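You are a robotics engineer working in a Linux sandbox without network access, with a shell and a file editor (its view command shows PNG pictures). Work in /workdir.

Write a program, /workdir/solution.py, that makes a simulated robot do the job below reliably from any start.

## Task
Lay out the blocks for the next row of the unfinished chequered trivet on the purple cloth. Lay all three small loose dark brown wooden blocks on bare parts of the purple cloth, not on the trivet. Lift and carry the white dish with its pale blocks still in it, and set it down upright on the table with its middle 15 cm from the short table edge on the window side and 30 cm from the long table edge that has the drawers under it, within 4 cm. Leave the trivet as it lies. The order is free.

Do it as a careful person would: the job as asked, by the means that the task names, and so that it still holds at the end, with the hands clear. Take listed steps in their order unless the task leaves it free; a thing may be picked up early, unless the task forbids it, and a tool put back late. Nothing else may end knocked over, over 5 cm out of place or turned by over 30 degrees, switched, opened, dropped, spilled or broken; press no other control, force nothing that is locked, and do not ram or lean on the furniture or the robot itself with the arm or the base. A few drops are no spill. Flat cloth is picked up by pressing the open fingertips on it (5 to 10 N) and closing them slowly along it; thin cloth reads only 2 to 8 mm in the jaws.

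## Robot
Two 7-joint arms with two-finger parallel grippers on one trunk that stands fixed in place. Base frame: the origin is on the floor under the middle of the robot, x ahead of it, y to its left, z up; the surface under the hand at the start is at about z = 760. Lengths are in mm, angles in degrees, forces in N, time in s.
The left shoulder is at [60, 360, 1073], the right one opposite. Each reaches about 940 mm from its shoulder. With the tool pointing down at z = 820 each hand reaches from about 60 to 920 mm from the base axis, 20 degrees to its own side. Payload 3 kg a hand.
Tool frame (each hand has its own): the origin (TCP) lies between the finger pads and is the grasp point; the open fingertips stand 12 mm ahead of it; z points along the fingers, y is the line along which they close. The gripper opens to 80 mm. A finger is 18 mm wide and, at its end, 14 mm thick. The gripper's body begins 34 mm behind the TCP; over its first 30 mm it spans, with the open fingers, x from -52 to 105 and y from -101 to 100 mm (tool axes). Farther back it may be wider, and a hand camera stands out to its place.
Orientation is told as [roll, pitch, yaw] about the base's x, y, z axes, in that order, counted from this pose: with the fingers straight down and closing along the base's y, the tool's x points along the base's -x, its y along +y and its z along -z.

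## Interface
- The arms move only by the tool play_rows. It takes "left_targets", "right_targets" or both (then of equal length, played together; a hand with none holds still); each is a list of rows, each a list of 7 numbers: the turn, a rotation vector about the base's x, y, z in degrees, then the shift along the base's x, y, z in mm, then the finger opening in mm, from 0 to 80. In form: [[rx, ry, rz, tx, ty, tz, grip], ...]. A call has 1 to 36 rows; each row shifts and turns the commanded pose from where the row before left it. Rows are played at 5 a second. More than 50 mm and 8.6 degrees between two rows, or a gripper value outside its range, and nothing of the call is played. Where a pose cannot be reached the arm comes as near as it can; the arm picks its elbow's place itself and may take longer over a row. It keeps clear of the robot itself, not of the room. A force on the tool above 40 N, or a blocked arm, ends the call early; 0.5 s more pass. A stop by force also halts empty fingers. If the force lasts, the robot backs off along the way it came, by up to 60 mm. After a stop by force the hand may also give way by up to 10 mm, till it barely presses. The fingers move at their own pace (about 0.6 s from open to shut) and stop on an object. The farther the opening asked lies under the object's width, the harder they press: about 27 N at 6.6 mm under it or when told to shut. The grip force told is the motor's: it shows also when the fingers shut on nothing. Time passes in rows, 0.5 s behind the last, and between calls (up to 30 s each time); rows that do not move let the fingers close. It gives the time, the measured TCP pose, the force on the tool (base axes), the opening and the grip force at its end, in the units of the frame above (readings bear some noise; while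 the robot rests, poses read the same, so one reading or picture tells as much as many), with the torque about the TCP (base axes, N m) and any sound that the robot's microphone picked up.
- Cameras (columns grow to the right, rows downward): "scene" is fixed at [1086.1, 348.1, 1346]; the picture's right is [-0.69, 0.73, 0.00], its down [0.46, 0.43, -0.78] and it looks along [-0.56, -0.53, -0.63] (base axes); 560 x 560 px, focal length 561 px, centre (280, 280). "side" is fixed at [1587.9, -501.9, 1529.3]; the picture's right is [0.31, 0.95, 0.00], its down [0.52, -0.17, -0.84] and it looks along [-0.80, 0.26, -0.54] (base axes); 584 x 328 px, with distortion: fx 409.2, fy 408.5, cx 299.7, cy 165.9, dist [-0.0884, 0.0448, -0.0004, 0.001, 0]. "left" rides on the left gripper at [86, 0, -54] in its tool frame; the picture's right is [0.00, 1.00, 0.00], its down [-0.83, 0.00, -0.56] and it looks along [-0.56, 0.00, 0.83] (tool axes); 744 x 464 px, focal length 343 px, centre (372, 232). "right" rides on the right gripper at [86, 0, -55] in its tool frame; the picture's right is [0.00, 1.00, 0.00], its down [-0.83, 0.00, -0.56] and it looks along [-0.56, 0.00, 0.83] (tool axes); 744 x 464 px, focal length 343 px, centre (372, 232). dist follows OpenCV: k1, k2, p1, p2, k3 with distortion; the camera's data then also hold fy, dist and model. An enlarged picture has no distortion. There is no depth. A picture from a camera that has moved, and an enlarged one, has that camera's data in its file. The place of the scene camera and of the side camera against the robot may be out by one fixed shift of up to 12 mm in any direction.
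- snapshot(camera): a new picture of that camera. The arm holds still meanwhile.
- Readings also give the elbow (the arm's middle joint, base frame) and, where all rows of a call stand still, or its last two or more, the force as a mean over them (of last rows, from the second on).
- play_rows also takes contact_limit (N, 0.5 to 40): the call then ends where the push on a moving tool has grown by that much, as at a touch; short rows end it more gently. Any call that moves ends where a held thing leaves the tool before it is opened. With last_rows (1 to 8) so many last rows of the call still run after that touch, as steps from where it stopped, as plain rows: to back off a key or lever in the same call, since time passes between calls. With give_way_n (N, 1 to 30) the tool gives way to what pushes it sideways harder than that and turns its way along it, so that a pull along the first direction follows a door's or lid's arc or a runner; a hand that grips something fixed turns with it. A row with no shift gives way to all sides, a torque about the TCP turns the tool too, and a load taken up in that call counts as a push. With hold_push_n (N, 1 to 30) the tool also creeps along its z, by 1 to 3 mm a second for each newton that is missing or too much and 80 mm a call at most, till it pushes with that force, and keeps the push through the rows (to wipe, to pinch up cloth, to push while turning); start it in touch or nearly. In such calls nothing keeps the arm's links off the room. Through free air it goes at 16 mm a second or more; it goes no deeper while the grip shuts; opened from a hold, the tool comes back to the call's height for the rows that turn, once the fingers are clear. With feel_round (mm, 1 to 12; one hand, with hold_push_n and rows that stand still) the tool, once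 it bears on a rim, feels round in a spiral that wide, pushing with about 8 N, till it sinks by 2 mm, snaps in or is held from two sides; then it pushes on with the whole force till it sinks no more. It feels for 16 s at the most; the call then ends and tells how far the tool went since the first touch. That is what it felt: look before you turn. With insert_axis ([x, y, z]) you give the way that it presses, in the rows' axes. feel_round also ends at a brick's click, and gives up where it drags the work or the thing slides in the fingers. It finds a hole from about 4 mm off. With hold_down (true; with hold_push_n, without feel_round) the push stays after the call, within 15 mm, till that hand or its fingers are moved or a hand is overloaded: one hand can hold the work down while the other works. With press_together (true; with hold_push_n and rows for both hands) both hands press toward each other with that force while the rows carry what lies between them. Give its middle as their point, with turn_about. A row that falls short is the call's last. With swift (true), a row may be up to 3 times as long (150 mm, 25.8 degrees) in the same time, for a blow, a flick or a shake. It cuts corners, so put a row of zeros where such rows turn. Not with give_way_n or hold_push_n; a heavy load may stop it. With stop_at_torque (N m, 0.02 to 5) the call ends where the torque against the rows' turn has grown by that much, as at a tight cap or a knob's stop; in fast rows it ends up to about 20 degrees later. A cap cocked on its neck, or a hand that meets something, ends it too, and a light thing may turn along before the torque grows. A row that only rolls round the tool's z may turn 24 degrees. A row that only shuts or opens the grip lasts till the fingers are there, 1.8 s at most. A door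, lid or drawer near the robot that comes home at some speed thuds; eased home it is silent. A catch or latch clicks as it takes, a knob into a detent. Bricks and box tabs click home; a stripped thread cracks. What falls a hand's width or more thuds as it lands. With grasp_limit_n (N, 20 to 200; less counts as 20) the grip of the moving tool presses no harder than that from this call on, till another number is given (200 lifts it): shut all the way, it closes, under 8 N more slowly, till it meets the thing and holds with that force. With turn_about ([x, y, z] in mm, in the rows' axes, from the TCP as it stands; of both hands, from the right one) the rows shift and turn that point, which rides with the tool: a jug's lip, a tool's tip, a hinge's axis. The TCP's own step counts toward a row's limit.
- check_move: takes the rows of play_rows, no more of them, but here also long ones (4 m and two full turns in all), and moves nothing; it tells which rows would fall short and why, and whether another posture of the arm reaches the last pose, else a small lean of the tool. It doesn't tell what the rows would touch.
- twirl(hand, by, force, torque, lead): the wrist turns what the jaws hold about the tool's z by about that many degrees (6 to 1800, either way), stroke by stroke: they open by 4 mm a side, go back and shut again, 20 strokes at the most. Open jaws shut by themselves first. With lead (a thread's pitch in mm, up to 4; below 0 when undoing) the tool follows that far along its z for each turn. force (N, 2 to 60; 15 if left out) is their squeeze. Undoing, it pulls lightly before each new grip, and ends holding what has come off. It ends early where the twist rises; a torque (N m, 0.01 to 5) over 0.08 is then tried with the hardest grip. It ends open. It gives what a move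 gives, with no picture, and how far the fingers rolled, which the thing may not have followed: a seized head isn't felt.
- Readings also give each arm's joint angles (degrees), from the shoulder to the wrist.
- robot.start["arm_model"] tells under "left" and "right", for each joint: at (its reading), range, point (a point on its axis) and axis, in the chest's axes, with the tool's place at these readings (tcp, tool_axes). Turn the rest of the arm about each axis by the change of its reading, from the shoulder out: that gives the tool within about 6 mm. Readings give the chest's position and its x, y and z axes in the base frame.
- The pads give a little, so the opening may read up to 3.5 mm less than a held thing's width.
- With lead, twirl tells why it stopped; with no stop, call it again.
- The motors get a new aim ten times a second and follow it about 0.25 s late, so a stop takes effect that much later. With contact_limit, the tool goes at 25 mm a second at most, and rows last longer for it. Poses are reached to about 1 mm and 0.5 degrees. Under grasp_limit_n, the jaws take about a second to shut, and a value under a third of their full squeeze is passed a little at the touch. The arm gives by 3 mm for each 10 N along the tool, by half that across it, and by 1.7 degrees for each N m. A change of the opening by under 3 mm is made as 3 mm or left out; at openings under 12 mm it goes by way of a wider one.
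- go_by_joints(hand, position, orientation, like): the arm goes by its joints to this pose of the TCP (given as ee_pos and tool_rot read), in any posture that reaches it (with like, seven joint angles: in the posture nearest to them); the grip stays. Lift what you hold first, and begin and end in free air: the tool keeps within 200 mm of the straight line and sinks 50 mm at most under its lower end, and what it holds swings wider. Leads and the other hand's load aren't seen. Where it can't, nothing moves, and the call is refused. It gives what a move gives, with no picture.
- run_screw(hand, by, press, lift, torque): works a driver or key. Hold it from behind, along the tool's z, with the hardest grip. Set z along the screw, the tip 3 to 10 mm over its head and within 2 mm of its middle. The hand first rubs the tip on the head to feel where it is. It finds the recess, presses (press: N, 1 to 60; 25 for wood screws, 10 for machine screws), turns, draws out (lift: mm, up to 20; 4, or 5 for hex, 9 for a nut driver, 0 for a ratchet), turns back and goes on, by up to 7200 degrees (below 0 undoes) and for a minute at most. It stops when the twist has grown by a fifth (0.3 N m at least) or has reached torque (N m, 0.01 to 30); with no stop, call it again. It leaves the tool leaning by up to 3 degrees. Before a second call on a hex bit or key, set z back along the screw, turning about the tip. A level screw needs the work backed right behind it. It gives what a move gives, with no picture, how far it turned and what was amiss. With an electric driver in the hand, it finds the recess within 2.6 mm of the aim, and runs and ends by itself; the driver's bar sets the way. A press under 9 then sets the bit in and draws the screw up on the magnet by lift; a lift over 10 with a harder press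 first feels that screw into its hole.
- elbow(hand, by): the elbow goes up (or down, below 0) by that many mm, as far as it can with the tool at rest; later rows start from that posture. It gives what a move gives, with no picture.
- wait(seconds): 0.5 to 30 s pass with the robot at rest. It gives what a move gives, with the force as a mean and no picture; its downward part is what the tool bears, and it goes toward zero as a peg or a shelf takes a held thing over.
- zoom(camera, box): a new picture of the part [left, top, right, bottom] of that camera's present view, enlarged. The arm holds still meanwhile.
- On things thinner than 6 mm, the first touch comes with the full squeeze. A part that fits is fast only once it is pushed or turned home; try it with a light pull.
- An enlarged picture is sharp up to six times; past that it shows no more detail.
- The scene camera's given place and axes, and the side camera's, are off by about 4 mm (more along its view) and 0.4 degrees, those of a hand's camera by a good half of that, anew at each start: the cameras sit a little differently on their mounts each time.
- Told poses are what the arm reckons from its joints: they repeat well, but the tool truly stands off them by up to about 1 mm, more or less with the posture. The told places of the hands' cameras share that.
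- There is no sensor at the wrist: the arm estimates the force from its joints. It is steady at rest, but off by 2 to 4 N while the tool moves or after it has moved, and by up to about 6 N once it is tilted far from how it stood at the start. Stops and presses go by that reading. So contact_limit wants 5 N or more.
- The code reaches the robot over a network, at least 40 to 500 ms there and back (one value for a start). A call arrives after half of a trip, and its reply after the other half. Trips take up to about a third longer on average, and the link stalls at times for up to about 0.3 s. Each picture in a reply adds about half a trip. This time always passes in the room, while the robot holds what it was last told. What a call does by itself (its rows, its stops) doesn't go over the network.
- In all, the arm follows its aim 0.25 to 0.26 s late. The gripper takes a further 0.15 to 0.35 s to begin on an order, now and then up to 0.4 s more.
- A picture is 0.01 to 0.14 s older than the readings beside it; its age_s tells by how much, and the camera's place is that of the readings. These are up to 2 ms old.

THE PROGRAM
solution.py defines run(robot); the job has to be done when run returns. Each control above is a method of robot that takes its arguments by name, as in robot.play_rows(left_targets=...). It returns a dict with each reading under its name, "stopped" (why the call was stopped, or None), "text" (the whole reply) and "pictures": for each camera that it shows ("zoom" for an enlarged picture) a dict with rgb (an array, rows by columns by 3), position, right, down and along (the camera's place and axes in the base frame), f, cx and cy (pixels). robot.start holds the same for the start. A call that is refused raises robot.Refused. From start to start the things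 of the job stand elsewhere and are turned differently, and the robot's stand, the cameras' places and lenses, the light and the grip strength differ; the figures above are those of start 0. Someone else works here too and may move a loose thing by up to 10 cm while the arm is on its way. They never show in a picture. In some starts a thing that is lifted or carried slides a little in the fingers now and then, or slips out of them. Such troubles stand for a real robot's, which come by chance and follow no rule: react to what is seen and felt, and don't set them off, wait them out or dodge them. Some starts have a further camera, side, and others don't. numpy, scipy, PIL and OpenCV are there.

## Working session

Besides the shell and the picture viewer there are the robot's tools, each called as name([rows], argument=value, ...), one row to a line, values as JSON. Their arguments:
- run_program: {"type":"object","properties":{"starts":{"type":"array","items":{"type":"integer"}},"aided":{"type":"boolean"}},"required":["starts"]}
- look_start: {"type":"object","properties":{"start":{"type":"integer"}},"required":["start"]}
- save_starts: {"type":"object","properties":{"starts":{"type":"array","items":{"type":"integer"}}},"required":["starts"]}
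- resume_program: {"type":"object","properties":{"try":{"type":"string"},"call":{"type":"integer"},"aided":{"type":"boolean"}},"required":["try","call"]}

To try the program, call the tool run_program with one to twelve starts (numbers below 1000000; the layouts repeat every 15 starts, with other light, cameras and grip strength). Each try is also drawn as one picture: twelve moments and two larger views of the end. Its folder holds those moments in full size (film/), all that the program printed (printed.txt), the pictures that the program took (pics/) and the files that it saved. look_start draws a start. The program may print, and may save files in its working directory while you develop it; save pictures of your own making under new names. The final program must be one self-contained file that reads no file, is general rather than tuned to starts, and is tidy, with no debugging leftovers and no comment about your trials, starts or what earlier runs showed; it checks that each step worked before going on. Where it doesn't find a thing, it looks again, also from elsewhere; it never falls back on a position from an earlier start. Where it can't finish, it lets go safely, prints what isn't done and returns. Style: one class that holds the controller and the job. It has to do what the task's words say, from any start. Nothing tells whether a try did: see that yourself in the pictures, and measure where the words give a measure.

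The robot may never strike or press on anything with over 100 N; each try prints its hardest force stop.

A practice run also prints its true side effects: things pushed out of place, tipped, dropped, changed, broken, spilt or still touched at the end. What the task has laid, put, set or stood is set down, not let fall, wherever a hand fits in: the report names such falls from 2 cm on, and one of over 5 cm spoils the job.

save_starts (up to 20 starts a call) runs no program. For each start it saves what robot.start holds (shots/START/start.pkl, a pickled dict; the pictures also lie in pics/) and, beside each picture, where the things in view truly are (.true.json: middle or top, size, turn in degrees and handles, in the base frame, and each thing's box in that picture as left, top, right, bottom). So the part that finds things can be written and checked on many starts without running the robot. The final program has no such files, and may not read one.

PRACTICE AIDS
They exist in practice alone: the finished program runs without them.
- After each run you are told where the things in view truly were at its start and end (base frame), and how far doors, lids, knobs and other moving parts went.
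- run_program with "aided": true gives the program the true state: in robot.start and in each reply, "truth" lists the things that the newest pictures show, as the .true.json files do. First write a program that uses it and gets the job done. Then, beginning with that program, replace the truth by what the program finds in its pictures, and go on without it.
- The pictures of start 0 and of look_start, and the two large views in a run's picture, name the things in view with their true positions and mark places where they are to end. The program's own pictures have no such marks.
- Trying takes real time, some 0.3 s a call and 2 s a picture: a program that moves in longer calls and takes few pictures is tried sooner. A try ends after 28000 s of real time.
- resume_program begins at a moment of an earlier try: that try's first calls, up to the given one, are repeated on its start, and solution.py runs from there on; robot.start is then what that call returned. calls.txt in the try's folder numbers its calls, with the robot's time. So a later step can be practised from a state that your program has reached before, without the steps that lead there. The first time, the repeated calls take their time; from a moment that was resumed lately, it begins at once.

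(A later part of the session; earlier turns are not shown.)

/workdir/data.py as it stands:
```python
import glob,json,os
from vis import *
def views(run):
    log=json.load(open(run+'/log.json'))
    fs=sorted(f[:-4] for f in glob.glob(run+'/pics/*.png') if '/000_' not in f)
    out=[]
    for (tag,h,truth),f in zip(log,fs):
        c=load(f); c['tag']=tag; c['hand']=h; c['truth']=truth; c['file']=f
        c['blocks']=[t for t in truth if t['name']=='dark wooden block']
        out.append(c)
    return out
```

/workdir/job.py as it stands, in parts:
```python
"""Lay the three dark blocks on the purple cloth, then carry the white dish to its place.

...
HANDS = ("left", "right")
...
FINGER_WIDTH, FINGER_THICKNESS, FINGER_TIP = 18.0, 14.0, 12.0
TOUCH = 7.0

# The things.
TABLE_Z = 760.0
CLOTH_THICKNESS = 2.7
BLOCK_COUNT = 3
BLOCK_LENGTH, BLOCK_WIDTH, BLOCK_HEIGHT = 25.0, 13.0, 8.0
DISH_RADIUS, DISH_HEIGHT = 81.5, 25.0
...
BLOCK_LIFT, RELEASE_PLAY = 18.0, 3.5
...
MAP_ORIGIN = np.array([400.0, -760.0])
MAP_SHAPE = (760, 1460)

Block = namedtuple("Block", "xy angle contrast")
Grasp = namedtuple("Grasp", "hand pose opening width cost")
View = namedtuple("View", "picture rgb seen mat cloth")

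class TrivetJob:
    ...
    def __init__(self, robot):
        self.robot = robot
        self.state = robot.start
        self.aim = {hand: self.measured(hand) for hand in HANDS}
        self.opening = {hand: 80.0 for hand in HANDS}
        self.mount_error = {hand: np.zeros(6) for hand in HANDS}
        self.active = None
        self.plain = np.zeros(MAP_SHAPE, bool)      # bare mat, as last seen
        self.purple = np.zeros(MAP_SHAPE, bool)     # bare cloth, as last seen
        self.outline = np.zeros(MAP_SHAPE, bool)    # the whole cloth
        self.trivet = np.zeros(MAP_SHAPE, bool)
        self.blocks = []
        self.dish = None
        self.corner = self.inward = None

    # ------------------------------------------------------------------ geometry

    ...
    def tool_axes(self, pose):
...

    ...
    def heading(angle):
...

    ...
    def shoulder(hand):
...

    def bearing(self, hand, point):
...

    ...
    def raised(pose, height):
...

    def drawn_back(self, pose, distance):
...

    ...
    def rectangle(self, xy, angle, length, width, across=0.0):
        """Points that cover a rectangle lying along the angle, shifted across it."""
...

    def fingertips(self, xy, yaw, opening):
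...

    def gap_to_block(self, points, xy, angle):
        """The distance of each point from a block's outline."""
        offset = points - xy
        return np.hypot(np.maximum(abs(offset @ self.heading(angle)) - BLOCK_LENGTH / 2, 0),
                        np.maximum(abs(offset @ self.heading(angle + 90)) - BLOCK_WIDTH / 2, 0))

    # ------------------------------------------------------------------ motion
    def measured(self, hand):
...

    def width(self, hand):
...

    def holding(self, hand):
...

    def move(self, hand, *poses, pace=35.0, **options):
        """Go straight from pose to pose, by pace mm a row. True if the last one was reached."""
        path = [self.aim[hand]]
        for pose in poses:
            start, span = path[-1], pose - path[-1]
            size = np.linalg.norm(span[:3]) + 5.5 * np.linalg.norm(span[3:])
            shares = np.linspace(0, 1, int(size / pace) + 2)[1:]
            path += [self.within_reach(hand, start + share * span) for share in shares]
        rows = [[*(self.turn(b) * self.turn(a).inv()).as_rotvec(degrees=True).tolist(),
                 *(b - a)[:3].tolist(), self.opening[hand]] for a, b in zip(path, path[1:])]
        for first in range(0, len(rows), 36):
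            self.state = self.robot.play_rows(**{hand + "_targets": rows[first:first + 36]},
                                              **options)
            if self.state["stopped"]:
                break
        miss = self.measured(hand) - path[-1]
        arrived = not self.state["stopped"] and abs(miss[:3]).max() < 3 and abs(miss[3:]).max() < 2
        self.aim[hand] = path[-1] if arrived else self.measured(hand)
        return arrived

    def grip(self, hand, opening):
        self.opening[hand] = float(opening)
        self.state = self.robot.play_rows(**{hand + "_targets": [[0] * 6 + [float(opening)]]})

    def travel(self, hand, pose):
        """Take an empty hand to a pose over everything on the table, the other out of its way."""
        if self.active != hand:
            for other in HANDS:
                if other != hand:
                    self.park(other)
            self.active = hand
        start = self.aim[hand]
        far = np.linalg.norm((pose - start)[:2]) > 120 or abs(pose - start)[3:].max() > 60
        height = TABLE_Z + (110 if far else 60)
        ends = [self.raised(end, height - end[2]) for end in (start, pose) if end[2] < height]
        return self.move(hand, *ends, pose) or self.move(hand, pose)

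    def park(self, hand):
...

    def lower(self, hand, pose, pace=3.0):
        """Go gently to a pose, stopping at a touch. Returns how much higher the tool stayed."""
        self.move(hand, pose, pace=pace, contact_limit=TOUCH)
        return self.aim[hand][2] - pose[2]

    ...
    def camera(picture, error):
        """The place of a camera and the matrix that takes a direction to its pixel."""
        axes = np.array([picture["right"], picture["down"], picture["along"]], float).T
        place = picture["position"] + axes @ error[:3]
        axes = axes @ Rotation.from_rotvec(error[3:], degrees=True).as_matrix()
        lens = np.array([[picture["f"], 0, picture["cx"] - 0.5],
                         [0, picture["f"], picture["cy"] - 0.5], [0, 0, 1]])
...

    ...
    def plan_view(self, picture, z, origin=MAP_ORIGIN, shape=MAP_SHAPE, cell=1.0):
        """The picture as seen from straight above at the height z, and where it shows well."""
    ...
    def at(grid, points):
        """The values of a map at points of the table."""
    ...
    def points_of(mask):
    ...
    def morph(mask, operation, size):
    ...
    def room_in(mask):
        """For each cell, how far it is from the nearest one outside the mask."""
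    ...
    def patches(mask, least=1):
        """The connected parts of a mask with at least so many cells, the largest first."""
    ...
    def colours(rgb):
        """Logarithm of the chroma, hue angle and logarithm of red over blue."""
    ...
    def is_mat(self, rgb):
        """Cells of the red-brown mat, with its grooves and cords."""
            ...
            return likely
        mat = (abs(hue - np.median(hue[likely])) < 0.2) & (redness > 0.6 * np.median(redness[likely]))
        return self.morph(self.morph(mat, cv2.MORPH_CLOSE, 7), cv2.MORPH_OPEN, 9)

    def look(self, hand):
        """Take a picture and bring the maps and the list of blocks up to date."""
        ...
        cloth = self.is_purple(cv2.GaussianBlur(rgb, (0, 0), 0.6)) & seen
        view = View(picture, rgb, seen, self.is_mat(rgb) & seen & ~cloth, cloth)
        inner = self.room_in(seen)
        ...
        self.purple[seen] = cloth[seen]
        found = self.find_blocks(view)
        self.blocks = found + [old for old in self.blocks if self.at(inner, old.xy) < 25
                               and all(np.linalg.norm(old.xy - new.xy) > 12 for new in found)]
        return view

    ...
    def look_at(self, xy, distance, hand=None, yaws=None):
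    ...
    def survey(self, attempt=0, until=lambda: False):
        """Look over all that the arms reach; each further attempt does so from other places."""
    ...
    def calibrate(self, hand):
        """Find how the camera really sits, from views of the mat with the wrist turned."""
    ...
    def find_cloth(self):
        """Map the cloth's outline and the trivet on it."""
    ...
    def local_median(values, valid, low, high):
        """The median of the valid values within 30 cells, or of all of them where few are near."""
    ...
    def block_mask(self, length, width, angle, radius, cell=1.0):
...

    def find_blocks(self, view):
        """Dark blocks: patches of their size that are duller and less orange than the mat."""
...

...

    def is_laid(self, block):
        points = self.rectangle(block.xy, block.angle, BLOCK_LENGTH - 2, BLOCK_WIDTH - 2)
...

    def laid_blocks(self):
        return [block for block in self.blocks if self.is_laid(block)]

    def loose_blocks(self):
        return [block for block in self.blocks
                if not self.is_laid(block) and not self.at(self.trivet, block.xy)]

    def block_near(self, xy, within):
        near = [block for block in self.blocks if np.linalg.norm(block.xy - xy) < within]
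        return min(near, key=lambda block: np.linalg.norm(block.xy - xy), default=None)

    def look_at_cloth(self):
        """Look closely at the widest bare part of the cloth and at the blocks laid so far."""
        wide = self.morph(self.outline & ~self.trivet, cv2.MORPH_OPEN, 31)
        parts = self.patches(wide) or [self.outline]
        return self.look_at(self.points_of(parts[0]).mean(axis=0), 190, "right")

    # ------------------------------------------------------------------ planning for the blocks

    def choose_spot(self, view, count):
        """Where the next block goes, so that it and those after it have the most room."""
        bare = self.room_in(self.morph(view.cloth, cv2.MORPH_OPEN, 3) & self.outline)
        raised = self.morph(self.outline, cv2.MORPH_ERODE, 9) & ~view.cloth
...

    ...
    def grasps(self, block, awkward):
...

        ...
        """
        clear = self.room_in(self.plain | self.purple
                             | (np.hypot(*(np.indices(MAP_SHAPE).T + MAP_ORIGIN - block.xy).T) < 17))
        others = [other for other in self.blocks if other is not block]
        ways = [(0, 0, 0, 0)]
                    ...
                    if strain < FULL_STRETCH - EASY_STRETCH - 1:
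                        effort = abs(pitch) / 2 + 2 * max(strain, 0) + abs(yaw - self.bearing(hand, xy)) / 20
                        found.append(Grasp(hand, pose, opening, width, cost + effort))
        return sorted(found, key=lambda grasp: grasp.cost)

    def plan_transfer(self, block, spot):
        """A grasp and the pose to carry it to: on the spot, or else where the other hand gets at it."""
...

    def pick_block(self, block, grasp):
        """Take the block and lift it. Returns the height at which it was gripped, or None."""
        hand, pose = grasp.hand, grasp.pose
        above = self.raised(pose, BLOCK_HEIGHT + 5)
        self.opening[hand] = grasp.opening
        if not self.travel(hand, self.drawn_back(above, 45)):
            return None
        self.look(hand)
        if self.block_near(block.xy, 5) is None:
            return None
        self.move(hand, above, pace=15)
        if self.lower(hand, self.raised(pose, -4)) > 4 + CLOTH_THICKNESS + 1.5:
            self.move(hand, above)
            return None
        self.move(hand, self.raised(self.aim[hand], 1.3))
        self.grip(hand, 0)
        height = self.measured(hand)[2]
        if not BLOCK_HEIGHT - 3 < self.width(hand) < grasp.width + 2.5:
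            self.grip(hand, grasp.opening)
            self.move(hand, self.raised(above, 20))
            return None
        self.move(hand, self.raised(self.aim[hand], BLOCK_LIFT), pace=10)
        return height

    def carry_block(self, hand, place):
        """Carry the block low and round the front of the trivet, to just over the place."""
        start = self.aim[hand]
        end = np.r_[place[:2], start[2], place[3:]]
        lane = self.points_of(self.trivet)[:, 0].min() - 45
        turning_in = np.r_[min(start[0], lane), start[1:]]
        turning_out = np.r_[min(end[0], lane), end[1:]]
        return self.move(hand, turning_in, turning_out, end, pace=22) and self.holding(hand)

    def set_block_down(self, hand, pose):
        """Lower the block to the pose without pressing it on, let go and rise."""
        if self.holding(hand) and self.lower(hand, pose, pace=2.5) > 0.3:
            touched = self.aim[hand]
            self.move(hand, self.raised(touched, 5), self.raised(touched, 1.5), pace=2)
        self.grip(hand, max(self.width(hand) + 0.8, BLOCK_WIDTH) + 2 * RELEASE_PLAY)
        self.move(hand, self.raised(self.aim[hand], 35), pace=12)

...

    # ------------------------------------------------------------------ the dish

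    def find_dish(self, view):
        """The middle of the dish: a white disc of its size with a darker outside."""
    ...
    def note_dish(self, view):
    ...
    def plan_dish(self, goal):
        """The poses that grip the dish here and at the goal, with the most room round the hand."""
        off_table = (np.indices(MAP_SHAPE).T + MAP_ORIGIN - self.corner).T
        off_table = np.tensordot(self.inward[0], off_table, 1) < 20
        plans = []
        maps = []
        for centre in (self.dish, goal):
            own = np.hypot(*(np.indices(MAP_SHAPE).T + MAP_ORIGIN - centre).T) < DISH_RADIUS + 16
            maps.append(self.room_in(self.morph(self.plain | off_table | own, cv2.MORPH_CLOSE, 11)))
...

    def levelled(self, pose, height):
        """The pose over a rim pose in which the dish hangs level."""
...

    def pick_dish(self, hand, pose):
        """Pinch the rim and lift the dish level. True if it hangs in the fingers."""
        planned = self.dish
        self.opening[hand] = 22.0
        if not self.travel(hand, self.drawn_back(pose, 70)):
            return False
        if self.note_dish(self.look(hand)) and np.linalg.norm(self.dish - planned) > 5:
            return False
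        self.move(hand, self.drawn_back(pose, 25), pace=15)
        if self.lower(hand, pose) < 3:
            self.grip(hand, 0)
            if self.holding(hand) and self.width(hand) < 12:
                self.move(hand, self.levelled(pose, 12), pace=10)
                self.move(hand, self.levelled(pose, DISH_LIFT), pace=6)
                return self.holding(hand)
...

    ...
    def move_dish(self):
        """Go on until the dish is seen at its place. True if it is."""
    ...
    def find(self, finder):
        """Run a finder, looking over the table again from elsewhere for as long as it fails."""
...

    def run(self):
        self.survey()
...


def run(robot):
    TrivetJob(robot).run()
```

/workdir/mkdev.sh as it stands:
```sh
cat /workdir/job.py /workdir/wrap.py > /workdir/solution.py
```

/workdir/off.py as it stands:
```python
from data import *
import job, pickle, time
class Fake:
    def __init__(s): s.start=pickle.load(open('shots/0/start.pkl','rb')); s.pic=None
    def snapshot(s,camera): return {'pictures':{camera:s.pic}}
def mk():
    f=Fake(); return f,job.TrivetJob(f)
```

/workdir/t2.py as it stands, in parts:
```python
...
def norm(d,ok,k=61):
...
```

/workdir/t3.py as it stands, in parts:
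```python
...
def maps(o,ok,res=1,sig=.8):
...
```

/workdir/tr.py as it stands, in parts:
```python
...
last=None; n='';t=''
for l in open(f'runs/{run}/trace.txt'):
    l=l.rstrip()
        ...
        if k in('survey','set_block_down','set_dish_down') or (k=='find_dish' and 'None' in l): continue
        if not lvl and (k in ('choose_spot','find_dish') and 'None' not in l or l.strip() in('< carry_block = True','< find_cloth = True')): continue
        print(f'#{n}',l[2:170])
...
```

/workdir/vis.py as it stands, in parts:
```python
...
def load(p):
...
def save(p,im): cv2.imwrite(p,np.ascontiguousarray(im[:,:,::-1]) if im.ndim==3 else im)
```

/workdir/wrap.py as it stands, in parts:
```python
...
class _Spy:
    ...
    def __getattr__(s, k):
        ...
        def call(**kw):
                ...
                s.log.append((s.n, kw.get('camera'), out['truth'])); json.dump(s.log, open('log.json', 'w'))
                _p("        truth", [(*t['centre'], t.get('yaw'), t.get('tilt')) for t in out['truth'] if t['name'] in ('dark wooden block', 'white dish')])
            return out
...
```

```bash
cd /workdir; cat > h.py <<'E'
import glob,json,re,sys,pickle,importlib
from off import *
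def run_views(run):
    """pictures of a wrapped run, with truth, mount error and masks"""
    tr=open(f'runs/{run}/trace.txt').read()
    err={}
    for h,m in zip(re.findall(r'> calibrate \[(\w+)\]',tr),re.findall(r'< calibrate = None \[([^\]]*)\]',tr)): err[h]=np.array(m.split(),float)
    ncloth=int(re.findall(r'#(\d+) snapshot',tr[:tr.index('< find_cloth = True')])[-1]) if '< find_cloth = True' in tr else 10**9
    log=json.load(open(f'runs/{run}/log.json'))
    fs=sorted(f[:-4] for f in glob.glob(f'runs/{run}/pics/*.png') if '/000_' not in f)
    m=cv2.imread(f'runs/{run}/maps.png'); trivet=(m[...,0]>=130); outline=m[...,2]>0
    out=[]
    for (n,h,truth),f in zip(log,fs):
        c=load(f); c.update(n=n,hand=h,truth=truth,file=f,err=err.get(h,np.zeros(6)),late=n>ncloth,run=run)
        c['blocks']=[t for t in truth if t['name']=='dark wooden block']
        out.append(c)
    return out,trivet,outline
E
cat > t7.py <<'E'
from h import *
rows=[];crops=[]
for run in sys.argv[1:]:
    V,trivet,outline=run_views(run)
    f,J=mk(); J.trivet=trivet; J.outline=outline
    for c in V:
        f.pic=c; J.mount_error[c['hand']]=c['err']; J.blocks=[]; v=J.look(c['hand']); inner=J.room_in(v.seen)
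        for b in J.blocks:
            d=[np.linalg.norm(b.xy-t['centre'][:2]) for t in c['blocks']]; t=c['blocks'][int(np.argmin(d))]
            rgb,_=J.plan_view(dict(c,error=c['err']),767,b.xy-30,(120,120),.5)
            rows.append(dict(run=run,n=c['n'],ok=min(d)<8,xy=b.xy,con=b.contrast,err=b.xy-t['centre'][:2],da=(b.angle-t['yaw']+90)%180-90,crop=rgb.astype(np.uint8),dist=np.linalg.norm(c['position']-np.r_[b.xy,767]),on=J.at(outline,b.xy),angle=b.angle,mat=np.median(v.rgb[v.mat],axis=0)))
        for t in c['blocks']:
            if J.block_near(np.array(t['centre'][:2]),8) is None and J.at(inner,t['centre'][:2])>25:
                rgb,_=J.plan_view(dict(c,error=c['err']),767,np.array(t['centre'][:2])-30,(120,120),.5)
                rows.append(dict(run=run,n=c['n'],ok=None,xy=np.array(t['centre'][:2]),crop=rgb.astype(np.uint8),dist=np.linalg.norm(c['position']-t['centre']),con=0))
pickle.dump(rows,open('v/rows.pkl','wb'))
T=[r for r in rows if r['ok']]; F=[r for r in rows if r['ok']==False]; M=[r for r in rows if r['ok'] is None]
print('true',len(T),'false',len(F),'missed',len(M),'contrast pct',np.percentile([r['con'] for r in T],[0,1,5,50]).round(2))
N=[r for r in T if r['dist']<230]
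print('near: pos rms',np.sqrt(np.mean([r['err']@r['err'] for r in N])).round(1),'max',max(np.linalg.norm(r['err']) for r in N).round(1),'angle rms',np.std([r['da'] for r in N]).round(1),'max',max(abs(r['da']) for r in N))
def sheet(R):
    ims=[]
    for r in R[:44]:
        im=np.clip(r['crop']*1.4,0,255).astype(np.uint8); cv2.putText(im,f"{r['run'][-2:]}#{r['n']} {r['con']:.2f}",(1,10),0,.36,(255,255,0)); cv2.putText(im,f"{r['dist']:.0f}",(1,116),0,.36,(0,255,255)); ims.append(im)
    ims+=[np.zeros((120,120,3),np.uint8)]*(-len(ims)%11 if ims else 11)
    return np.vstack([np.hstack(ims[i:i+11]) for i in range(0,len(ims),11)])
save('v/a.png',np.vstack([sheet(F),np.full((8,1320,3),255,np.uint8),sheet(M),np.full((8,1320,3),255,np.uint8),sheet(sorted(T,key=lambda r:r['con'])[:11])]))
E
time python t7.py 008_start0 009_start1 009_start2 009_start3 009_start4
```

```text
true 265 false 124 missed 4 contrast pct [0.25 0.27 0.29 0.4 ]
near: pos rms 2.4 max 7.5 angle rms 2.3 max 12.0
real	2m43.655s
user	2m40.175s
sys	0m4.482s
```

View /workdir/v/a.png

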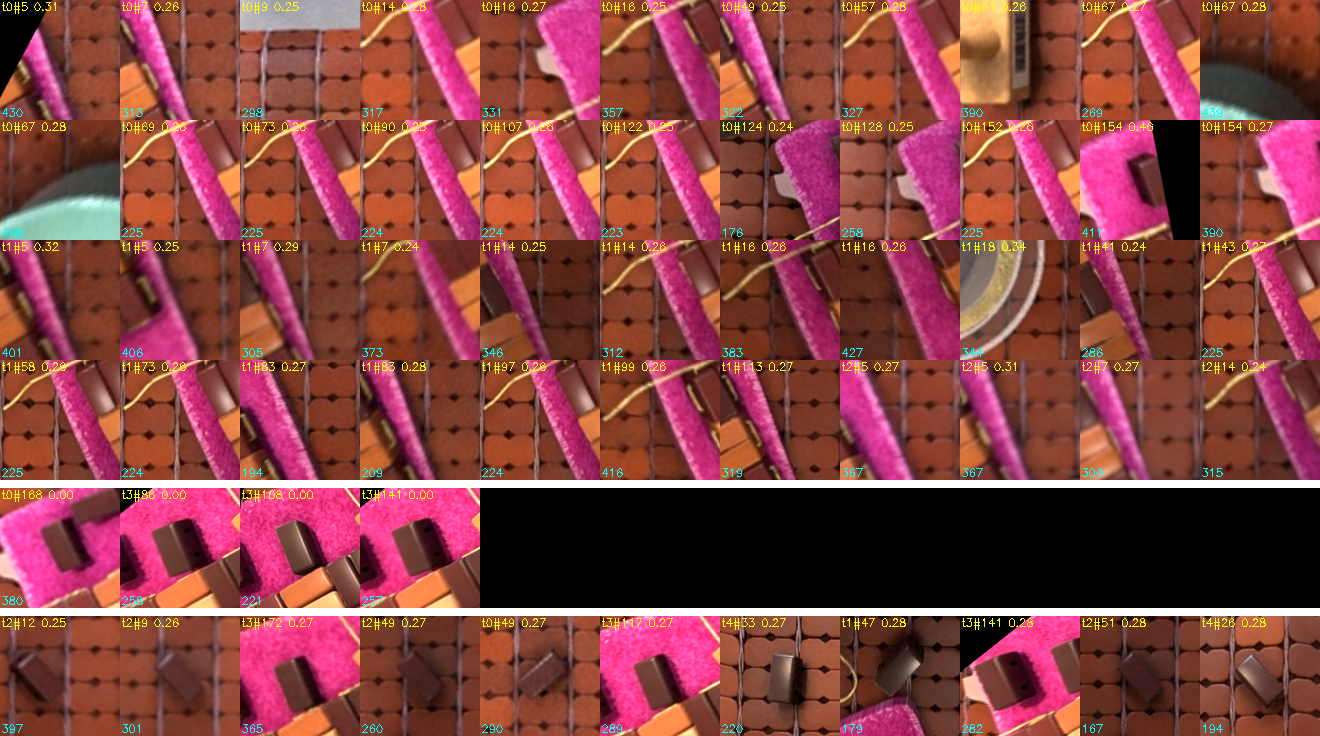

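```bash
cd /workdir; python - <<'E'
s=open('job.py').read()
a=s.index("    def find_blocks(self, view):"); b=s.index("    def is_laid(self, block):")
s=s[:a]+'''    def set_off_from_cloth(self, tone, rgb, view, points, neutral, full):
        """A block-likeness in which the cloth and its hem count as nothing, dark things on it fully."""
        red, green, blue = np.moveaxis(rgb, -1, 0)
        level = np.median(view.rgb[view.mat][:, 0])
        pink = blue - green > 0.08 * level + 0.1 * red
        pink &= self.at(self.morph(view.cloth, cv2.MORPH_DILATE, 11), points)
        inside = self.at(self.morph(self.outline, cv2.MORPH_ERODE, 7) & ~self.trivet, points)
        return np.where(pink, neutral, np.where(inside & (red < level), full, tone))

    def find_blocks(self, view):
        """Dark blocks: patches of their size that are duller and less orange than the mat."""
        if view.mat.sum() < 2000:
            return []
        rgb = cv2.GaussianBlur(view.rgb, (0, 0), 0.8)
        chroma, hue, _ = self.colours(rgb)
        tone = (chroma - self.local_median(chroma, view.mat, 1, 6)
                + 3 * (hue - self.local_median(hue, view.mat, -0.6, 1)))
        tone = self.set_off_from_cloth(np.clip(tone, -1.5, 0.3), rgb, view, MAP_POINTS, 0, -1)
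        tone = cv2.GaussianBlur(np.float32(tone * view.seen), (0, 0), 1)
        score = np.min([cv2.dilate(tone, self.block_mask(17, 6, angle, 9).astype(np.uint8))
                        for angle in range(0, 180, 15)], axis=0)
        count, _, stats, centres = cv2.connectedComponentsWithStats(
            np.uint8((score < -0.36) & ~self.trivet))
        blocks = []
        for i in range(1, count):
            if stats[i, cv2.CC_STAT_AREA] < 900:
                block = self.fit_block(view, centres[i][::-1] + MAP_ORIGIN)
                if block and all(np.linalg.norm(block.xy - other.xy) > 10 for other in blocks):
                    blocks.append(block)
        return blocks

    def fit_block(self, view, xy):
        """Fit a block's top face near xy; None if no block lies free there."""
        cell, radius, z = 0.5, 44, TABLE_Z + BLOCK_HEIGHT - 1
        if self.at(self.outline, xy):
            z += CLOTH_THICKNESS
        origin = xy - 36
        rgb, seen = self.plan_view(view.picture, z, origin, (145, 145), cell)
        rgb = cv2.GaussianBlur(rgb, (0, 0), 1)
        _, hue, redness = self.colours(rgb)
        mat_rgb = np.median(view.rgb[view.mat], axis=0)
        _, mat_hue, mat_redness = self.colours(mat_rgb)
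        tone = redness - mat_redness + 2 * (hue - mat_hue)
        around = origin + cell * np.moveaxis(np.indices(seen.shape), 0, -1)
        mat = self.at(view.mat & ~self.outline, around)
        if mat.mean() > 0.2:
            tone -= np.median(tone[mat])
        tone = self.set_off_from_cloth(np.clip(tone, -0.5, 0.05), rgb, view, around, 0.05, -0.5)
        tone = np.float32(np.where(seen, tone, 0.05))
        sight = np.r_[xy, z] - view.picture["position"]
        foot = sight[:2] / sight[2] * (BLOCK_HEIGHT - 2) / cell
        best = (np.inf,)
        for angle in range(0, 180, 3):
            top = self.block_mask(BLOCK_LENGTH - 0.5, BLOCK_WIDTH - 0.5, angle, radius, cell)
            body = np.any([np.roll(top, np.rint(share * foot).astype(int), (0, 1))
                           for share in (0, 0.5, 1)], axis=0)
            ring = self.morph(body, cv2.MORPH_DILATE, 13) & ~body
            fit = cv2.matchTemplate(tone, np.float32(top / top.sum() - ring / ring.sum()), cv2.TM_CCORR)
            if fit.min() < best[0]:
                best = (fit.min(), np.unravel_index(fit.argmin(), fit.shape), angle)
        block = Block(origin + cell * (np.array(best[1]) + radius), float(best[2]), -float(best[0]))
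        face = self.gap_to_block(around, block.xy, block.angle, inset=2) == 0
        even = np.percentile(tone[face], 80) < -0.1
        dark = (np.median(rgb[face], axis=0) < [1.15, 0.9, 0.9] * mat_rgb[:1]).all()
        circle = block.xy + 24 * self.heading(np.arange(0, 360, 10)).T
        free = self.at(view.mat | view.cloth | self.outline, circle).mean() > 0.65
        whole = self.at(view.seen, self.rectangle(block.xy, block.angle, 31, 19)).all()
        apart = not self.at(self.trivet, block.xy)
        self.dbg = getattr(self, 'dbg', {}); self.dbg[tuple(block.xy)] = (np.percentile(tone[face], 80), *np.median(rgb[face], axis=0) / mat_rgb[0], self.at(view.mat | view.cloth | self.outline, circle).mean())
        return block if block.contrast > 0.2 and even and dark and free and whole and apart else None

'''+s[b:]
s=s.replace('''    def gap_to_block(self, points, xy, angle):
        """The distance of each point from a block's outline."""
        offset = points - xy
        return np.hypot(np.maximum(abs(offset @ self.heading(angle)) - BLOCK_LENGTH / 2, 0),
                        np.maximum(abs(offset @ self.heading(angle + 90)) - BLOCK_WIDTH / 2, 0))
''','''    def gap_to_block(self, points, xy, angle, inset=0.0):
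        """The distance of each point from a block's outline, drawn in by the inset."""
        along, across = (abs((points - xy) @ self.heading(angle + turn)) + inset for turn in (0, 90))
        return np.hypot(np.maximum(along - BLOCK_LENGTH / 2, 0), np.maximum(across - BLOCK_WIDTH / 2, 0))
''')
s=s.replace("MAP_SHAPE = (760, 1460)\n","MAP_SHAPE = (760, 1460)\nMAP_POINTS = np.moveaxis(np.indices(MAP_SHAPE), 0, -1) + MAP_ORIGIN\n")
open('job.py','w').write(s)
s=open('t7.py').read()
s=s.replace("rows=[];crops=[]\nfor run in sys.argv[1:]:\n","cv2.setNumThreads(1)\ndef one(run):\n    rows=[]\n")
s=s.replace("angle=b.angle,","angle=b.angle,dbg=J.dbg[tuple(b.xy)],")
s=s.replace("pickle.dump(rows","    return rows\nimport multiprocessing as mp\nrows=sum(mp.Pool(2).map(one,sys.argv[1:],1),[])\npickle.dump(rows")
s=s.replace("def sheet","print('true dbg',np.percentile([r['dbg'] for r in T],[0,2,98,100],axis=0).round(2).T.tolist())\nfor r in F[:12]: print(r['run'][-2:],r['n'],round(r['con'],2),np.round(r['dbg'],2))\ndef sheet")
open('t7.py','w').write(s)
E
export OMP_NUM_THREADS=1; time python t7.py 008_start0 009_start1 009_start2 009_start3 009_start4
```

```text
true 273 false 50 missed 1 contrast pct [0.25 0.27 0.3  0.41]
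near: pos rms 2.3 max 6.1 angle rms 2.0 max 12.0
true dbg [[-0.5, -0.5, -0.42, -0.31], [0.38, 0.42, 0.95, 1.07], [0.19, 0.22, 0.61, 0.77], [0.16, 0.18, 0.58, 0.72], [0.72, 0.78, 1.0, 1.0]]
t0 5 0.3 [-0.17  0.74  0.39  0.35  0.83]
t0 9 0.25 [-0.46  1.07  0.69  0.65  0.72]
t0 12 0.23 [-0.34  1.08  0.66  0.61  0.69]
t0 26 0.21 [-0.29  1.01  0.63  0.6   0.67]
t0 26 0.28 [-0.15  0.97  0.58  0.54  0.78]
t0 51 0.23 [-0.29  1.03  0.67  0.62  0.72]
t0 54 0.22 [-0.24  1.05  0.64  0.58  0.67]
t0 57 0.28 [-0.18  1.12  0.64  0.59  1.  ]
t0 69 0.27 [-0.12  1.14  0.65  0.6   1.  ]
t0 73 0.27 [-0.12  1.12  0.6   0.55  1.  ]
t0 90 0.27 [-0.11  1.13  0.63  0.6   1.  ]
t0 107 0.27 [-0.12  1.1   0.64  0.6   1.  ]
real	1m44.776s
user	2m59.139s
sys	0m7.473s
```

View /workdir/v/a.png

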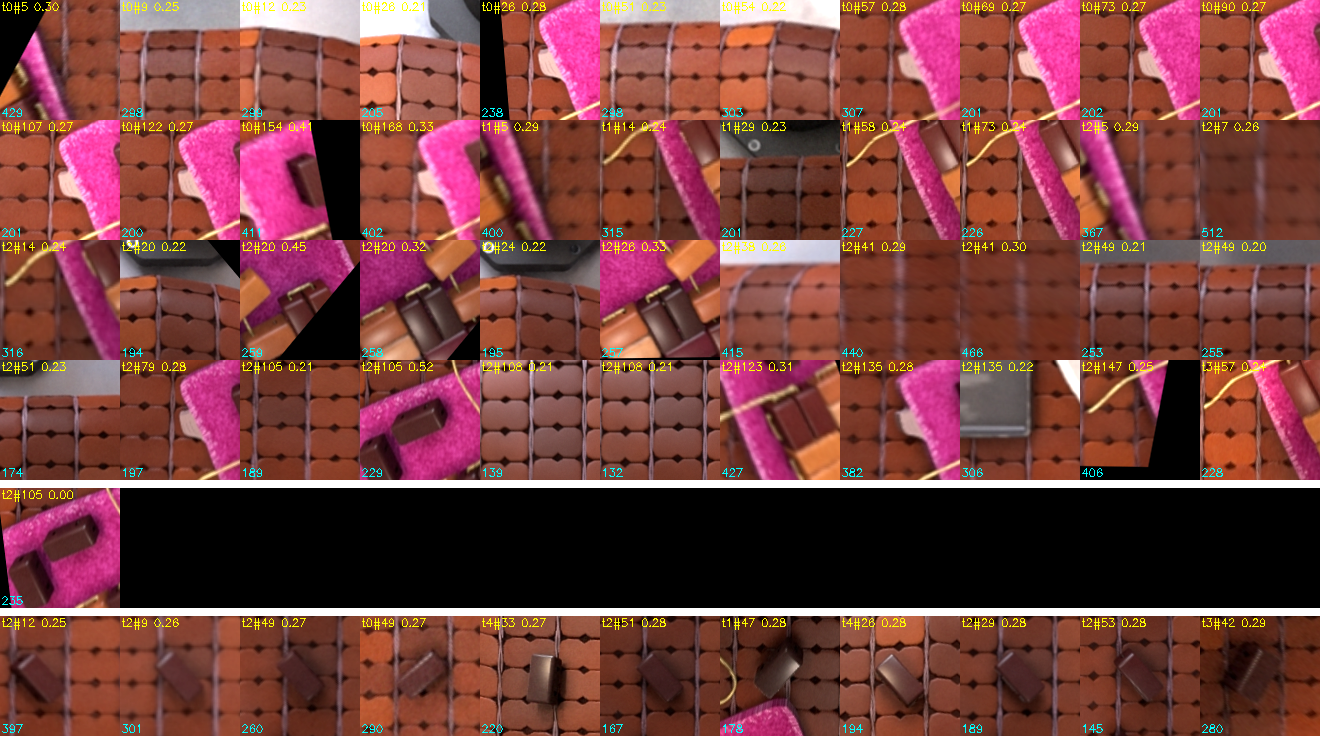

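```bash
cd /workdir; python - <<'E'
import pickle,numpy as np
R=pickle.load(open('v/rows.pkl','rb'))
F=[r for r in R if r['ok']==False and r['dbg'][0]<-.25 and r['con']>.235]
for r in F: print(r['run'][-2:],r['n'],round(r['con'],2),np.round(r['dbg'],2),round(r['dist']))
E
cat > t8.py <<'E'
from h import *
ims=[]
for run in sys.argv[1:]:
    V,trivet,outline=run_views(run); f,J=mk()
    d=[t for t in V[0]['truth'] if t['name']=='white dish'][0]['centre']
    tr=open(f'runs/{run}/trace.txt').read(); n=int(re.findall(r'#(\d+) snapshot',tr[:tr.index('> plan_dish')])[-1])
    row=[]
    for c in V:
        if c['n']>n: break
        if c['n'] in (n,) or (c['n']<19 and c['hand']=='right'):
            f.pic=c; v=J.look(c['hand'])
    x0,y0=int(d[0]-230-400),max(int(d[1]-230+760),0)
    w=np.s_[x0:x0+340,y0:y0+440]
    a=v.rgb[w].astype(np.uint8).copy(); b=a.copy(); b[~J.plain[w]]=b[~J.plain[w]]//2+np.uint8([0,0,120])
    ims.append(np.vstack([a,b]))
save('v/a.png',np.hstack(ims))
E
python t8.py 008_start0 009_start2 009_start3
```

```text
t0 9 0.25 [-0.46  1.07  0.69  0.65  0.72] 298
t0 154 0.41 [-0.5   0.74  0.37  0.34  1.  ] 411
t0 168 0.33 [-0.46  1.13  0.72  0.71  1.  ] 402
t2 7 0.26 [-0.26  0.88  0.53  0.52  1.  ] 512
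t2 20 0.45 [-0.5   0.86  0.42  0.39  1.  ] 259
t2 20 0.32 [-0.5   0.72  0.47  0.46  1.  ] 258
t2 26 0.33 [-0.5   0.66  0.41  0.4   1.  ] 257
t2 38 0.26 [-0.31  1.12  0.71  0.67  0.72] 415
t2 41 0.29 [-0.41  1.05  0.59  0.56  1.  ] 440
t2 41 0.3 [-0.36  1.05  0.59  0.57  0.78] 466
t2 105 0.52 [-0.5   0.71  0.36  0.34  1.  ] 229
t2 123 0.31 [-0.45  0.91  0.37  0.34  0.94] 427
t2 135 0.28 [-0.25  1.13  0.81  0.84  1.  ] 382
t4 7 0.31 [-0.34  1.11  0.64  0.59  0.97] 334
```

View /workdir/v/a.png

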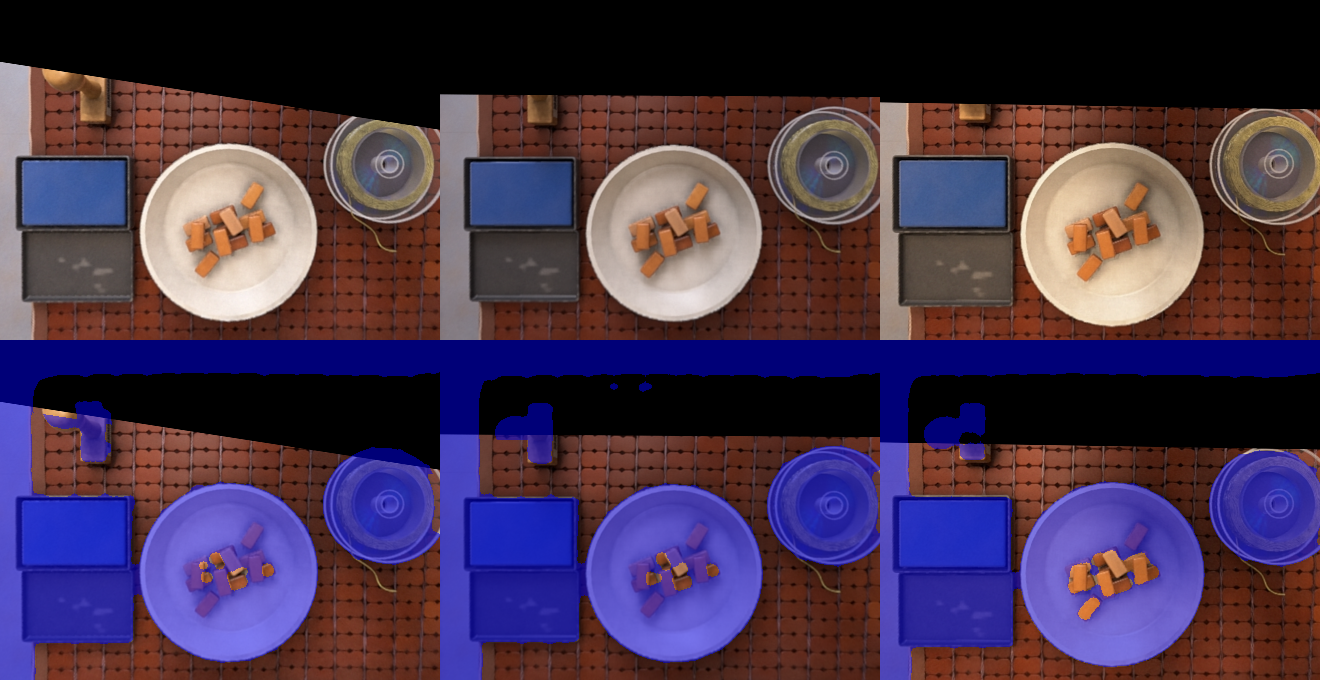

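```bash
cd /workdir; cp job.py job_v1.py; python - <<'E'
s=open('job.py').read()
def rep(a,b,n=1):
    global s
    assert s.count(a)>=1,a
    s=s.replace(a,b)
def between(a,b,new):
    global s
    i=s.index(a); j=s.index(b,i); s=s[:i]+new+s[j:]

rep("TOUCH = 7.0\n","""BODY = np.array([(x, y, -36.0) for x in (-45, 0, 30) for y in range(-100, 101, 25)]
                + [(x, y, -38.0) for x in (70, 105) for y in (-22, 0, 22)])     # its underside
TOUCH = 7.0
""")
rep('View = namedtuple("View", "picture rgb seen mat cloth")','View = namedtuple("View", "picture rgb seen mat cloth blocks")')
rep("        self.blocks = []\n        self.dish = None\n","        self.blocks = []\n        self.misses = []                            # where a block was sought or gripped in vain\n        self.carries = 0\n        self.dish = None\n")
between("        miss = self.measured(hand) - path[-1]\n","    def grip(self",'''        miss = abs(self.measured(hand) - path[-1])
        self.aim[hand] = self.measured(hand) if self.state["stopped"] else path[-1]
        return not self.state["stopped"] and miss[:3].max() < 4 and miss[3:].max() < 2

    def home_in(self, hand, pose, **options):
        """A move from free air that also takes out what the arm stands off its aim."""
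        self.aim[hand] = self.measured(hand)
        return self.move(hand, pose, **options)

''')
rep("return self.move(hand, *ends, pose) or self.move(hand, pose)","return self.move(hand, *ends, pose) or self.home_in(hand, pose)")
rep('''        self.move(hand, pose, pace=pace, contact_limit=TOUCH)
        return self.aim[hand][2] - pose[2]''','''        self.home_in(hand, pose, pace=pace, contact_limit=TOUCH)
        return self.aim[hand][2] - pose[2]''')
rep("mat = (abs(hue - np.median(hue[likely])) < 0.2) & (redness > 0.6 * np.median(redness[likely]))",
    "hue -= np.median(hue[likely])\n        mat = (hue > -0.2) & (hue < 0.17) & (redness > 0.6 * np.median(redness[likely]))")
rep("view = View(picture, rgb, seen, self.is_mat(rgb) & seen & ~cloth, cloth)","view = View(picture, rgb, seen, self.is_mat(rgb) & seen & ~cloth, cloth, [])")
rep('''        found = self.find_blocks(view)
        self.blocks = found + [old for old in self.blocks if self.at(inner, old.xy) < 25
                               and all(np.linalg.norm(old.xy - new.xy) > 12 for new in found)]
''','''        view.blocks.extend(self.find_blocks(view))
        self.blocks = view.blocks + [
            old for old in self.blocks if self.at(inner, old.xy) < 25
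            and all(np.linalg.norm(old.xy - new.xy) > 12 for new in view.blocks)]
''')
between("        even = np.percentile","    def is_laid",'''        even = np.percentile(tone[face], 80) < -0.24
        red, green, blue = np.median(rgb[face], axis=0)
        dark = red < 1.12 * mat_rgb[0] and green < 0.85 * mat_rgb[0] and blue > 0.6 * green
        circle = block.xy + 24 * self.heading(np.arange(0, 360, 10)).T
        free = self.at(view.mat | view.cloth | self.outline, circle).mean() > 0.65
        whole = self.at(view.seen, self.rectangle(block.xy, block.angle, 31, 19)).all()
        apart = self.at(self.trivet, around[face]).mean() < 0.2
        self.dbg = getattr(self, 'dbg', {}); self.dbg[tuple(block.xy)] = (np.percentile(tone[face], 80), red / mat_rgb[0], green / mat_rgb[0], blue / green, self.at(self.trivet, around[face]).mean())
        return block if block.contrast > 0.23 and even and dark and free and whole and apart else None

''')
between("    def laid_blocks(self):","    def block_near",'''    def loose_blocks(self):
        """The blocks worth going for, the most promising first."""
        def misses(block):
            return sum(np.linalg.norm(block.xy - xy) < 10 for xy in self.misses)

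        def distances(block):
            return [np.linalg.norm(block.xy - self.shoulder(hand)[:2]) for hand in HANDS]

        loose = [block for block in self.blocks
                 if not self.is_laid(block) and misses(block) < 5 and min(distances(block)) < 950]
        return sorted(loose, key=lambda block: (misses(block), block.contrast < 0.27,
                                                distances(block)[1]))

''')
between("    def look_at_cloth(self):","    # ------------------------------------------------------------------ planning for the blocks",'''    def look_at_cloth(self, distance):
        """Look closely at the widest bare part of the cloth, mapping it anew if it has shifted."""
        for _ in range(2):
            parts = self.patches(self.morph(self.outline & ~self.trivet, cv2.MORPH_OPEN, 31))
            middle = self.points_of(parts[0] if parts else self.outline).mean(axis=0)
            view = self.look_at(middle, distance, "right")
            if (view.cloth & ~self.morph(self.outline, cv2.MORPH_DILATE, 13)).sum() < 300:
                break
            self.find_cloth()
        return view

    def heights(self):
        """How high things may stand: the cloth, the blocks, and all else as high as the dish."""
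        bare = self.morph(self.plain | self.outline, cv2.MORPH_CLOSE, 15)
        if self.corner is not None:
            bare |= ((MAP_POINTS - self.corner) @ self.inward.T).min(axis=2) < 20
        height = np.where(bare, 0, DISH_HEIGHT + 2)
        height[self.outline] = CLOTH_THICKNESS + BLOCK_HEIGHT + 1
        for block in self.blocks:
            centre = np.rint(block.xy - MAP_ORIGIN).astype(int)
            around = height[centre[0] - 14:centre[0] + 15, centre[1] - 14:centre[1] + 15]
            np.maximum(around, BLOCK_HEIGHT, out=around)
        return cv2.dilate(height.astype(np.float32), np.ones((25, 25), np.uint8))

    def body_gap(self, heights, pose):
        """How far the gripper's body stays above the things under it."""
        points = pose[:3] + BODY @ self.tool_axes(pose).T
        return (points[:, 2] - TABLE_Z - self.at(heights, points[:, :2])).min()

''')
rep('''        clear = self.room_in(self.plain | self.purple
                             | (np.hypot(*(np.indices(MAP_SHAPE).T + MAP_ORIGIN - block.xy).T) < 17))
''','''        own = np.linalg.norm(MAP_POINTS - block.xy, axis=2) < 17
        clear = self.room_in(self.morph(self.plain | self.purple | own, cv2.MORPH_CLOSE, 5))
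        heights = self.heights()
''')
rep('''                        effort = abs(pitch) / 2 + 2 * max(strain, 0) + abs(yaw - self.bearing(hand, xy)) / 20
''','''                        effort = (abs(pitch) / 2 + 2 * max(strain, 0)
                                  + abs(yaw - self.bearing(hand, xy)) / 20
                                  + 5 * max(-self.body_gap(heights, pose), 0))
''')
between("    def pick_block(self","    # ------------------------------------------------------------------ the dish",'''    def pick_block(self, block, grasp):
        """Take the block and lift it. Returns the height at which it was gripped, or None."""
        hand, pose = grasp.hand, grasp.pose
        above = self.raised(pose, BLOCK_HEIGHT + 5)
        self.opening[hand] = grasp.opening
        if not self.travel(hand, self.drawn_back(above, 45)):
            return None
        self.look(hand)
        if self.block_near(block.xy, 5) is None:
            return None
        self.home_in(hand, above, pace=15)
        height = pose[2] - 8 + self.lower(hand, self.raised(pose, -8))
        if self.state["stopped"] and height < pose[2] + CLOTH_THICKNESS + 1.5:
            self.move(hand, self.raised(self.aim[hand], 1.3))
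            self.grip(hand, 0)
            if not self.state["stopped"] and BLOCK_HEIGHT - 3 < self.width(hand) < grasp.width + 2.5:
                height = self.measured(hand)[2]
                self.move(hand, self.raised(self.aim[hand], BLOCK_LIFT), pace=10)
                return height
            self.grip(hand, grasp.opening)
        self.move(hand, self.raised(above, 20))
        return None

    def carry_block(self, hand, place):
        """Carry the block low and round the front of the trivet, to just over the place."""
        start = self.aim[hand]
        end = np.r_[place[:2], start[2], place[3:]]
        lane = self.points_of(self.trivet)[:, 0].min() - 45
        path = np.array([start, np.r_[min(start[0], lane), start[1:]],
                         np.r_[min(end[0], lane), end[1:]], end])
        heights = self.heights()
        poses = np.concatenate([np.linspace(a, b, 15) for a, b in zip(path, path[1:])])
        tips = np.concatenate([self.fingertips(pose[:2], pose[5], self.width(hand)) for pose in poses])
        lack = max(self.at(heights, tips).max() + 4 - BLOCK_LIFT,
                   4 - min(self.body_gap(heights, pose) for pose in poses))
        if lack > 0:
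            path = [self.raised(pose, lack) for pose in path] + [end]
        return self.move(hand, *path, pace=22) and self.holding(hand)

    def set_block_down(self, hand, pose):
        """Lower the block to the pose without pressing it on, let go and rise."""
        if self.holding(hand) and self.lower(hand, pose, pace=2.5) > 0.3:
            touched = self.aim[hand]
            self.move(hand, self.raised(touched, 5), self.raised(touched, 1.5), pace=2)
        self.grip(hand, max(self.width(hand) + 0.8, BLOCK_WIDTH) + 2 * RELEASE_PLAY)
        self.move(hand, self.raised(self.aim[hand], 35), pace=12)

    def transfer(self, block, spot):
        """Move a block onto the spot or toward it. True if it was lifted."""
        grasp, place = self.plan_transfer(block, spot)
        height = grasp and self.pick_block(block, grasp)
        if height is None:
            self.misses.append(block.xy)
            self.look_at(block.xy, 280)
            return False
        hand = grasp.hand
        self.carries += 1
        self.blocks = [other for other in self.blocks if np.linalg.norm(other.xy - block.xy) > 8]
        arrived = self.holding(hand) and self.carry_block(hand, place)
        end = place if arrived else self.aim[hand]
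        on_cloth = np.int32(self.at(self.outline, [block.xy, end[:2]]))
        rise = CLOTH_THICKNESS * (on_cloth[1] - on_cloth[0])
        self.set_block_down(hand, np.r_[end[:2], height + rise + 0.8, end[3:]])
        if not (arrived and on_cloth[1]):
            self.look_at(end[:2], 260, hand)
        return True

    def next_block(self):
        """A loose block, just seen from close by. The table is searched while none is known."""
        for search in range(1, 6):
            while self.loose_blocks():
                xy = self.loose_blocks()[0].xy
                self.look_at(xy, 175)
                block = self.block_near(xy, 12)
                if block is not None and not self.is_laid(block):
                    return block
                self.misses += [xy, xy]
            self.survey(search, until=self.loose_blocks)
        return None

    def lay_blocks(self):
        """Go on until the cloth shows all the blocks. Returns how many are missing."""
        for attempt in itertools.count():
            view = self.look_at_cloth(190 + 15 * (attempt % 2))
            missing = max(BLOCK_COUNT - sum(map(self.is_laid, view.blocks)), 0)
            spot = self.choose_spot(view, missing)
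            if spot is None or attempt == 20:
                return missing
            for _ in range(12):
                block = self.next_block()
                if block is None:
                    return missing
                if self.transfer(block, spot):
                    break

''')
rep('''        off_table = (np.indices(MAP_SHAPE).T + MAP_ORIGIN - self.corner).T
        off_table = np.tensordot(self.inward[0], off_table, 1) < 20
''','''        off_table = (MAP_POINTS - self.corner) @ self.inward[0] < 20
''')
rep("own = np.hypot(*(np.indices(MAP_SHAPE).T + MAP_ORIGIN - centre).T) < DISH_RADIUS + 16","own = np.linalg.norm(MAP_POINTS - centre, axis=2) < DISH_RADIUS + 16")
rep('''    def pick_dish(self, hand, pose):
        """Pinch the rim and lift the dish level. True if it hangs in the fingers."""
        planned = self.dish
''','''    def pick_dish(self, hand, pose):
        """Pinch the rim and lift the dish level. True if it hangs in the fingers."""
''')
rep('''        if self.note_dish(self.look(hand)) and np.linalg.norm(self.dish - planned) > 5:
            return False
        self.move(hand, self.drawn_back(pose, 25), pace=15)
''','''        centre = self.find_dish(self.look(hand))
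        if centre is None or np.linalg.norm(centre - self.dish) > 13:
            return False
        self.home_in(hand, self.drawn_back(pose, 25), pace=15)
''')
rep('''                self.move(hand, self.levelled(pose, 12), pace=10)
''','''                self.carries += 1
                self.move(hand, self.levelled(pose, 12), pace=10)
''')
between("    def run(self):","def run(robot):",'''    def let_go(self):
        """Set down whatever a hand still holds, and take both hands away."""
        for hand in HANDS:
            if self.holding(hand):
                self.lower(hand, self.raised(self.measured(hand), -60))
                self.grip(hand, self.width(hand) + 12)
            self.park(hand)

    def run(self):
        missing, dish_placed = BLOCK_COUNT, False
        try:
            self.survey()
            for hand in ("right", "left"):
                self.calibrate(hand)
            corner_found = self.find(self.find_corner)
            cloth_found = self.find(self.find_cloth)
            for _ in range(3):      # a round in which nothing has to be carried is the last check
                carries = self.carries
                if cloth_found:
                    missing = self.lay_blocks()
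                dish_placed = corner_found and self.move_dish()
                if self.carries == carries:
                    break
        except self.robot.Refused as refusal:
            print(f"The robot refused a call: {refusal}")
        self.let_go()
        if missing:
            print(f"Not done: {missing} of the dark blocks were not seen on the cloth.")
        if not dish_placed:
            print("Not done: the dish was not seen at its place.")
        if dish_placed and not missing:
            print("Done: the blocks lie on the cloth and the dish stands at its place.")


''')
rep('''        """Where the next block goes, so that it and those after it have the most room."""
''','''        """Where the next of so many blocks goes, so that they all have the most room."""
        if count == 0:
            return None
''')
open('job.py','w').write(s)
E
sh mkdev.sh; export OMP_NUM_THREADS=1; python t7.py 009_start2 009_start3 | cut -c1-200
```

```text
true 134 false 6 missed 1 contrast pct [0.25 0.26 0.29 0.42]
near: pos rms 2.2 max 6.1 angle rms 1.7 max 4.0
true dbg [[-0.5, -0.5, -0.43, -0.33], [0.38, 0.41, 0.99, 1.0], [0.19, 0.21, 0.61, 0.64], [0.8, 0.81, 1.0, 1.01], [0.0, 0.0, 0.0, 0.0]]
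t2 7 0.26 [-0.26  0.89  0.54  0.97  0.  ]
t2 20 0.32 [-0.5   0.71  0.46  0.98  0.07]
t2 26 0.33 [-0.5   0.67  0.43  0.96  0.08]
t2 41 0.29 [-0.41  1.05  0.59  0.96  0.  ]
t2 41 0.3 [-0.36  1.05  0.59  0.96  0.  ]
t2 105 0.52 [-0.5   0.72  0.36  0.95  0.  ]
```

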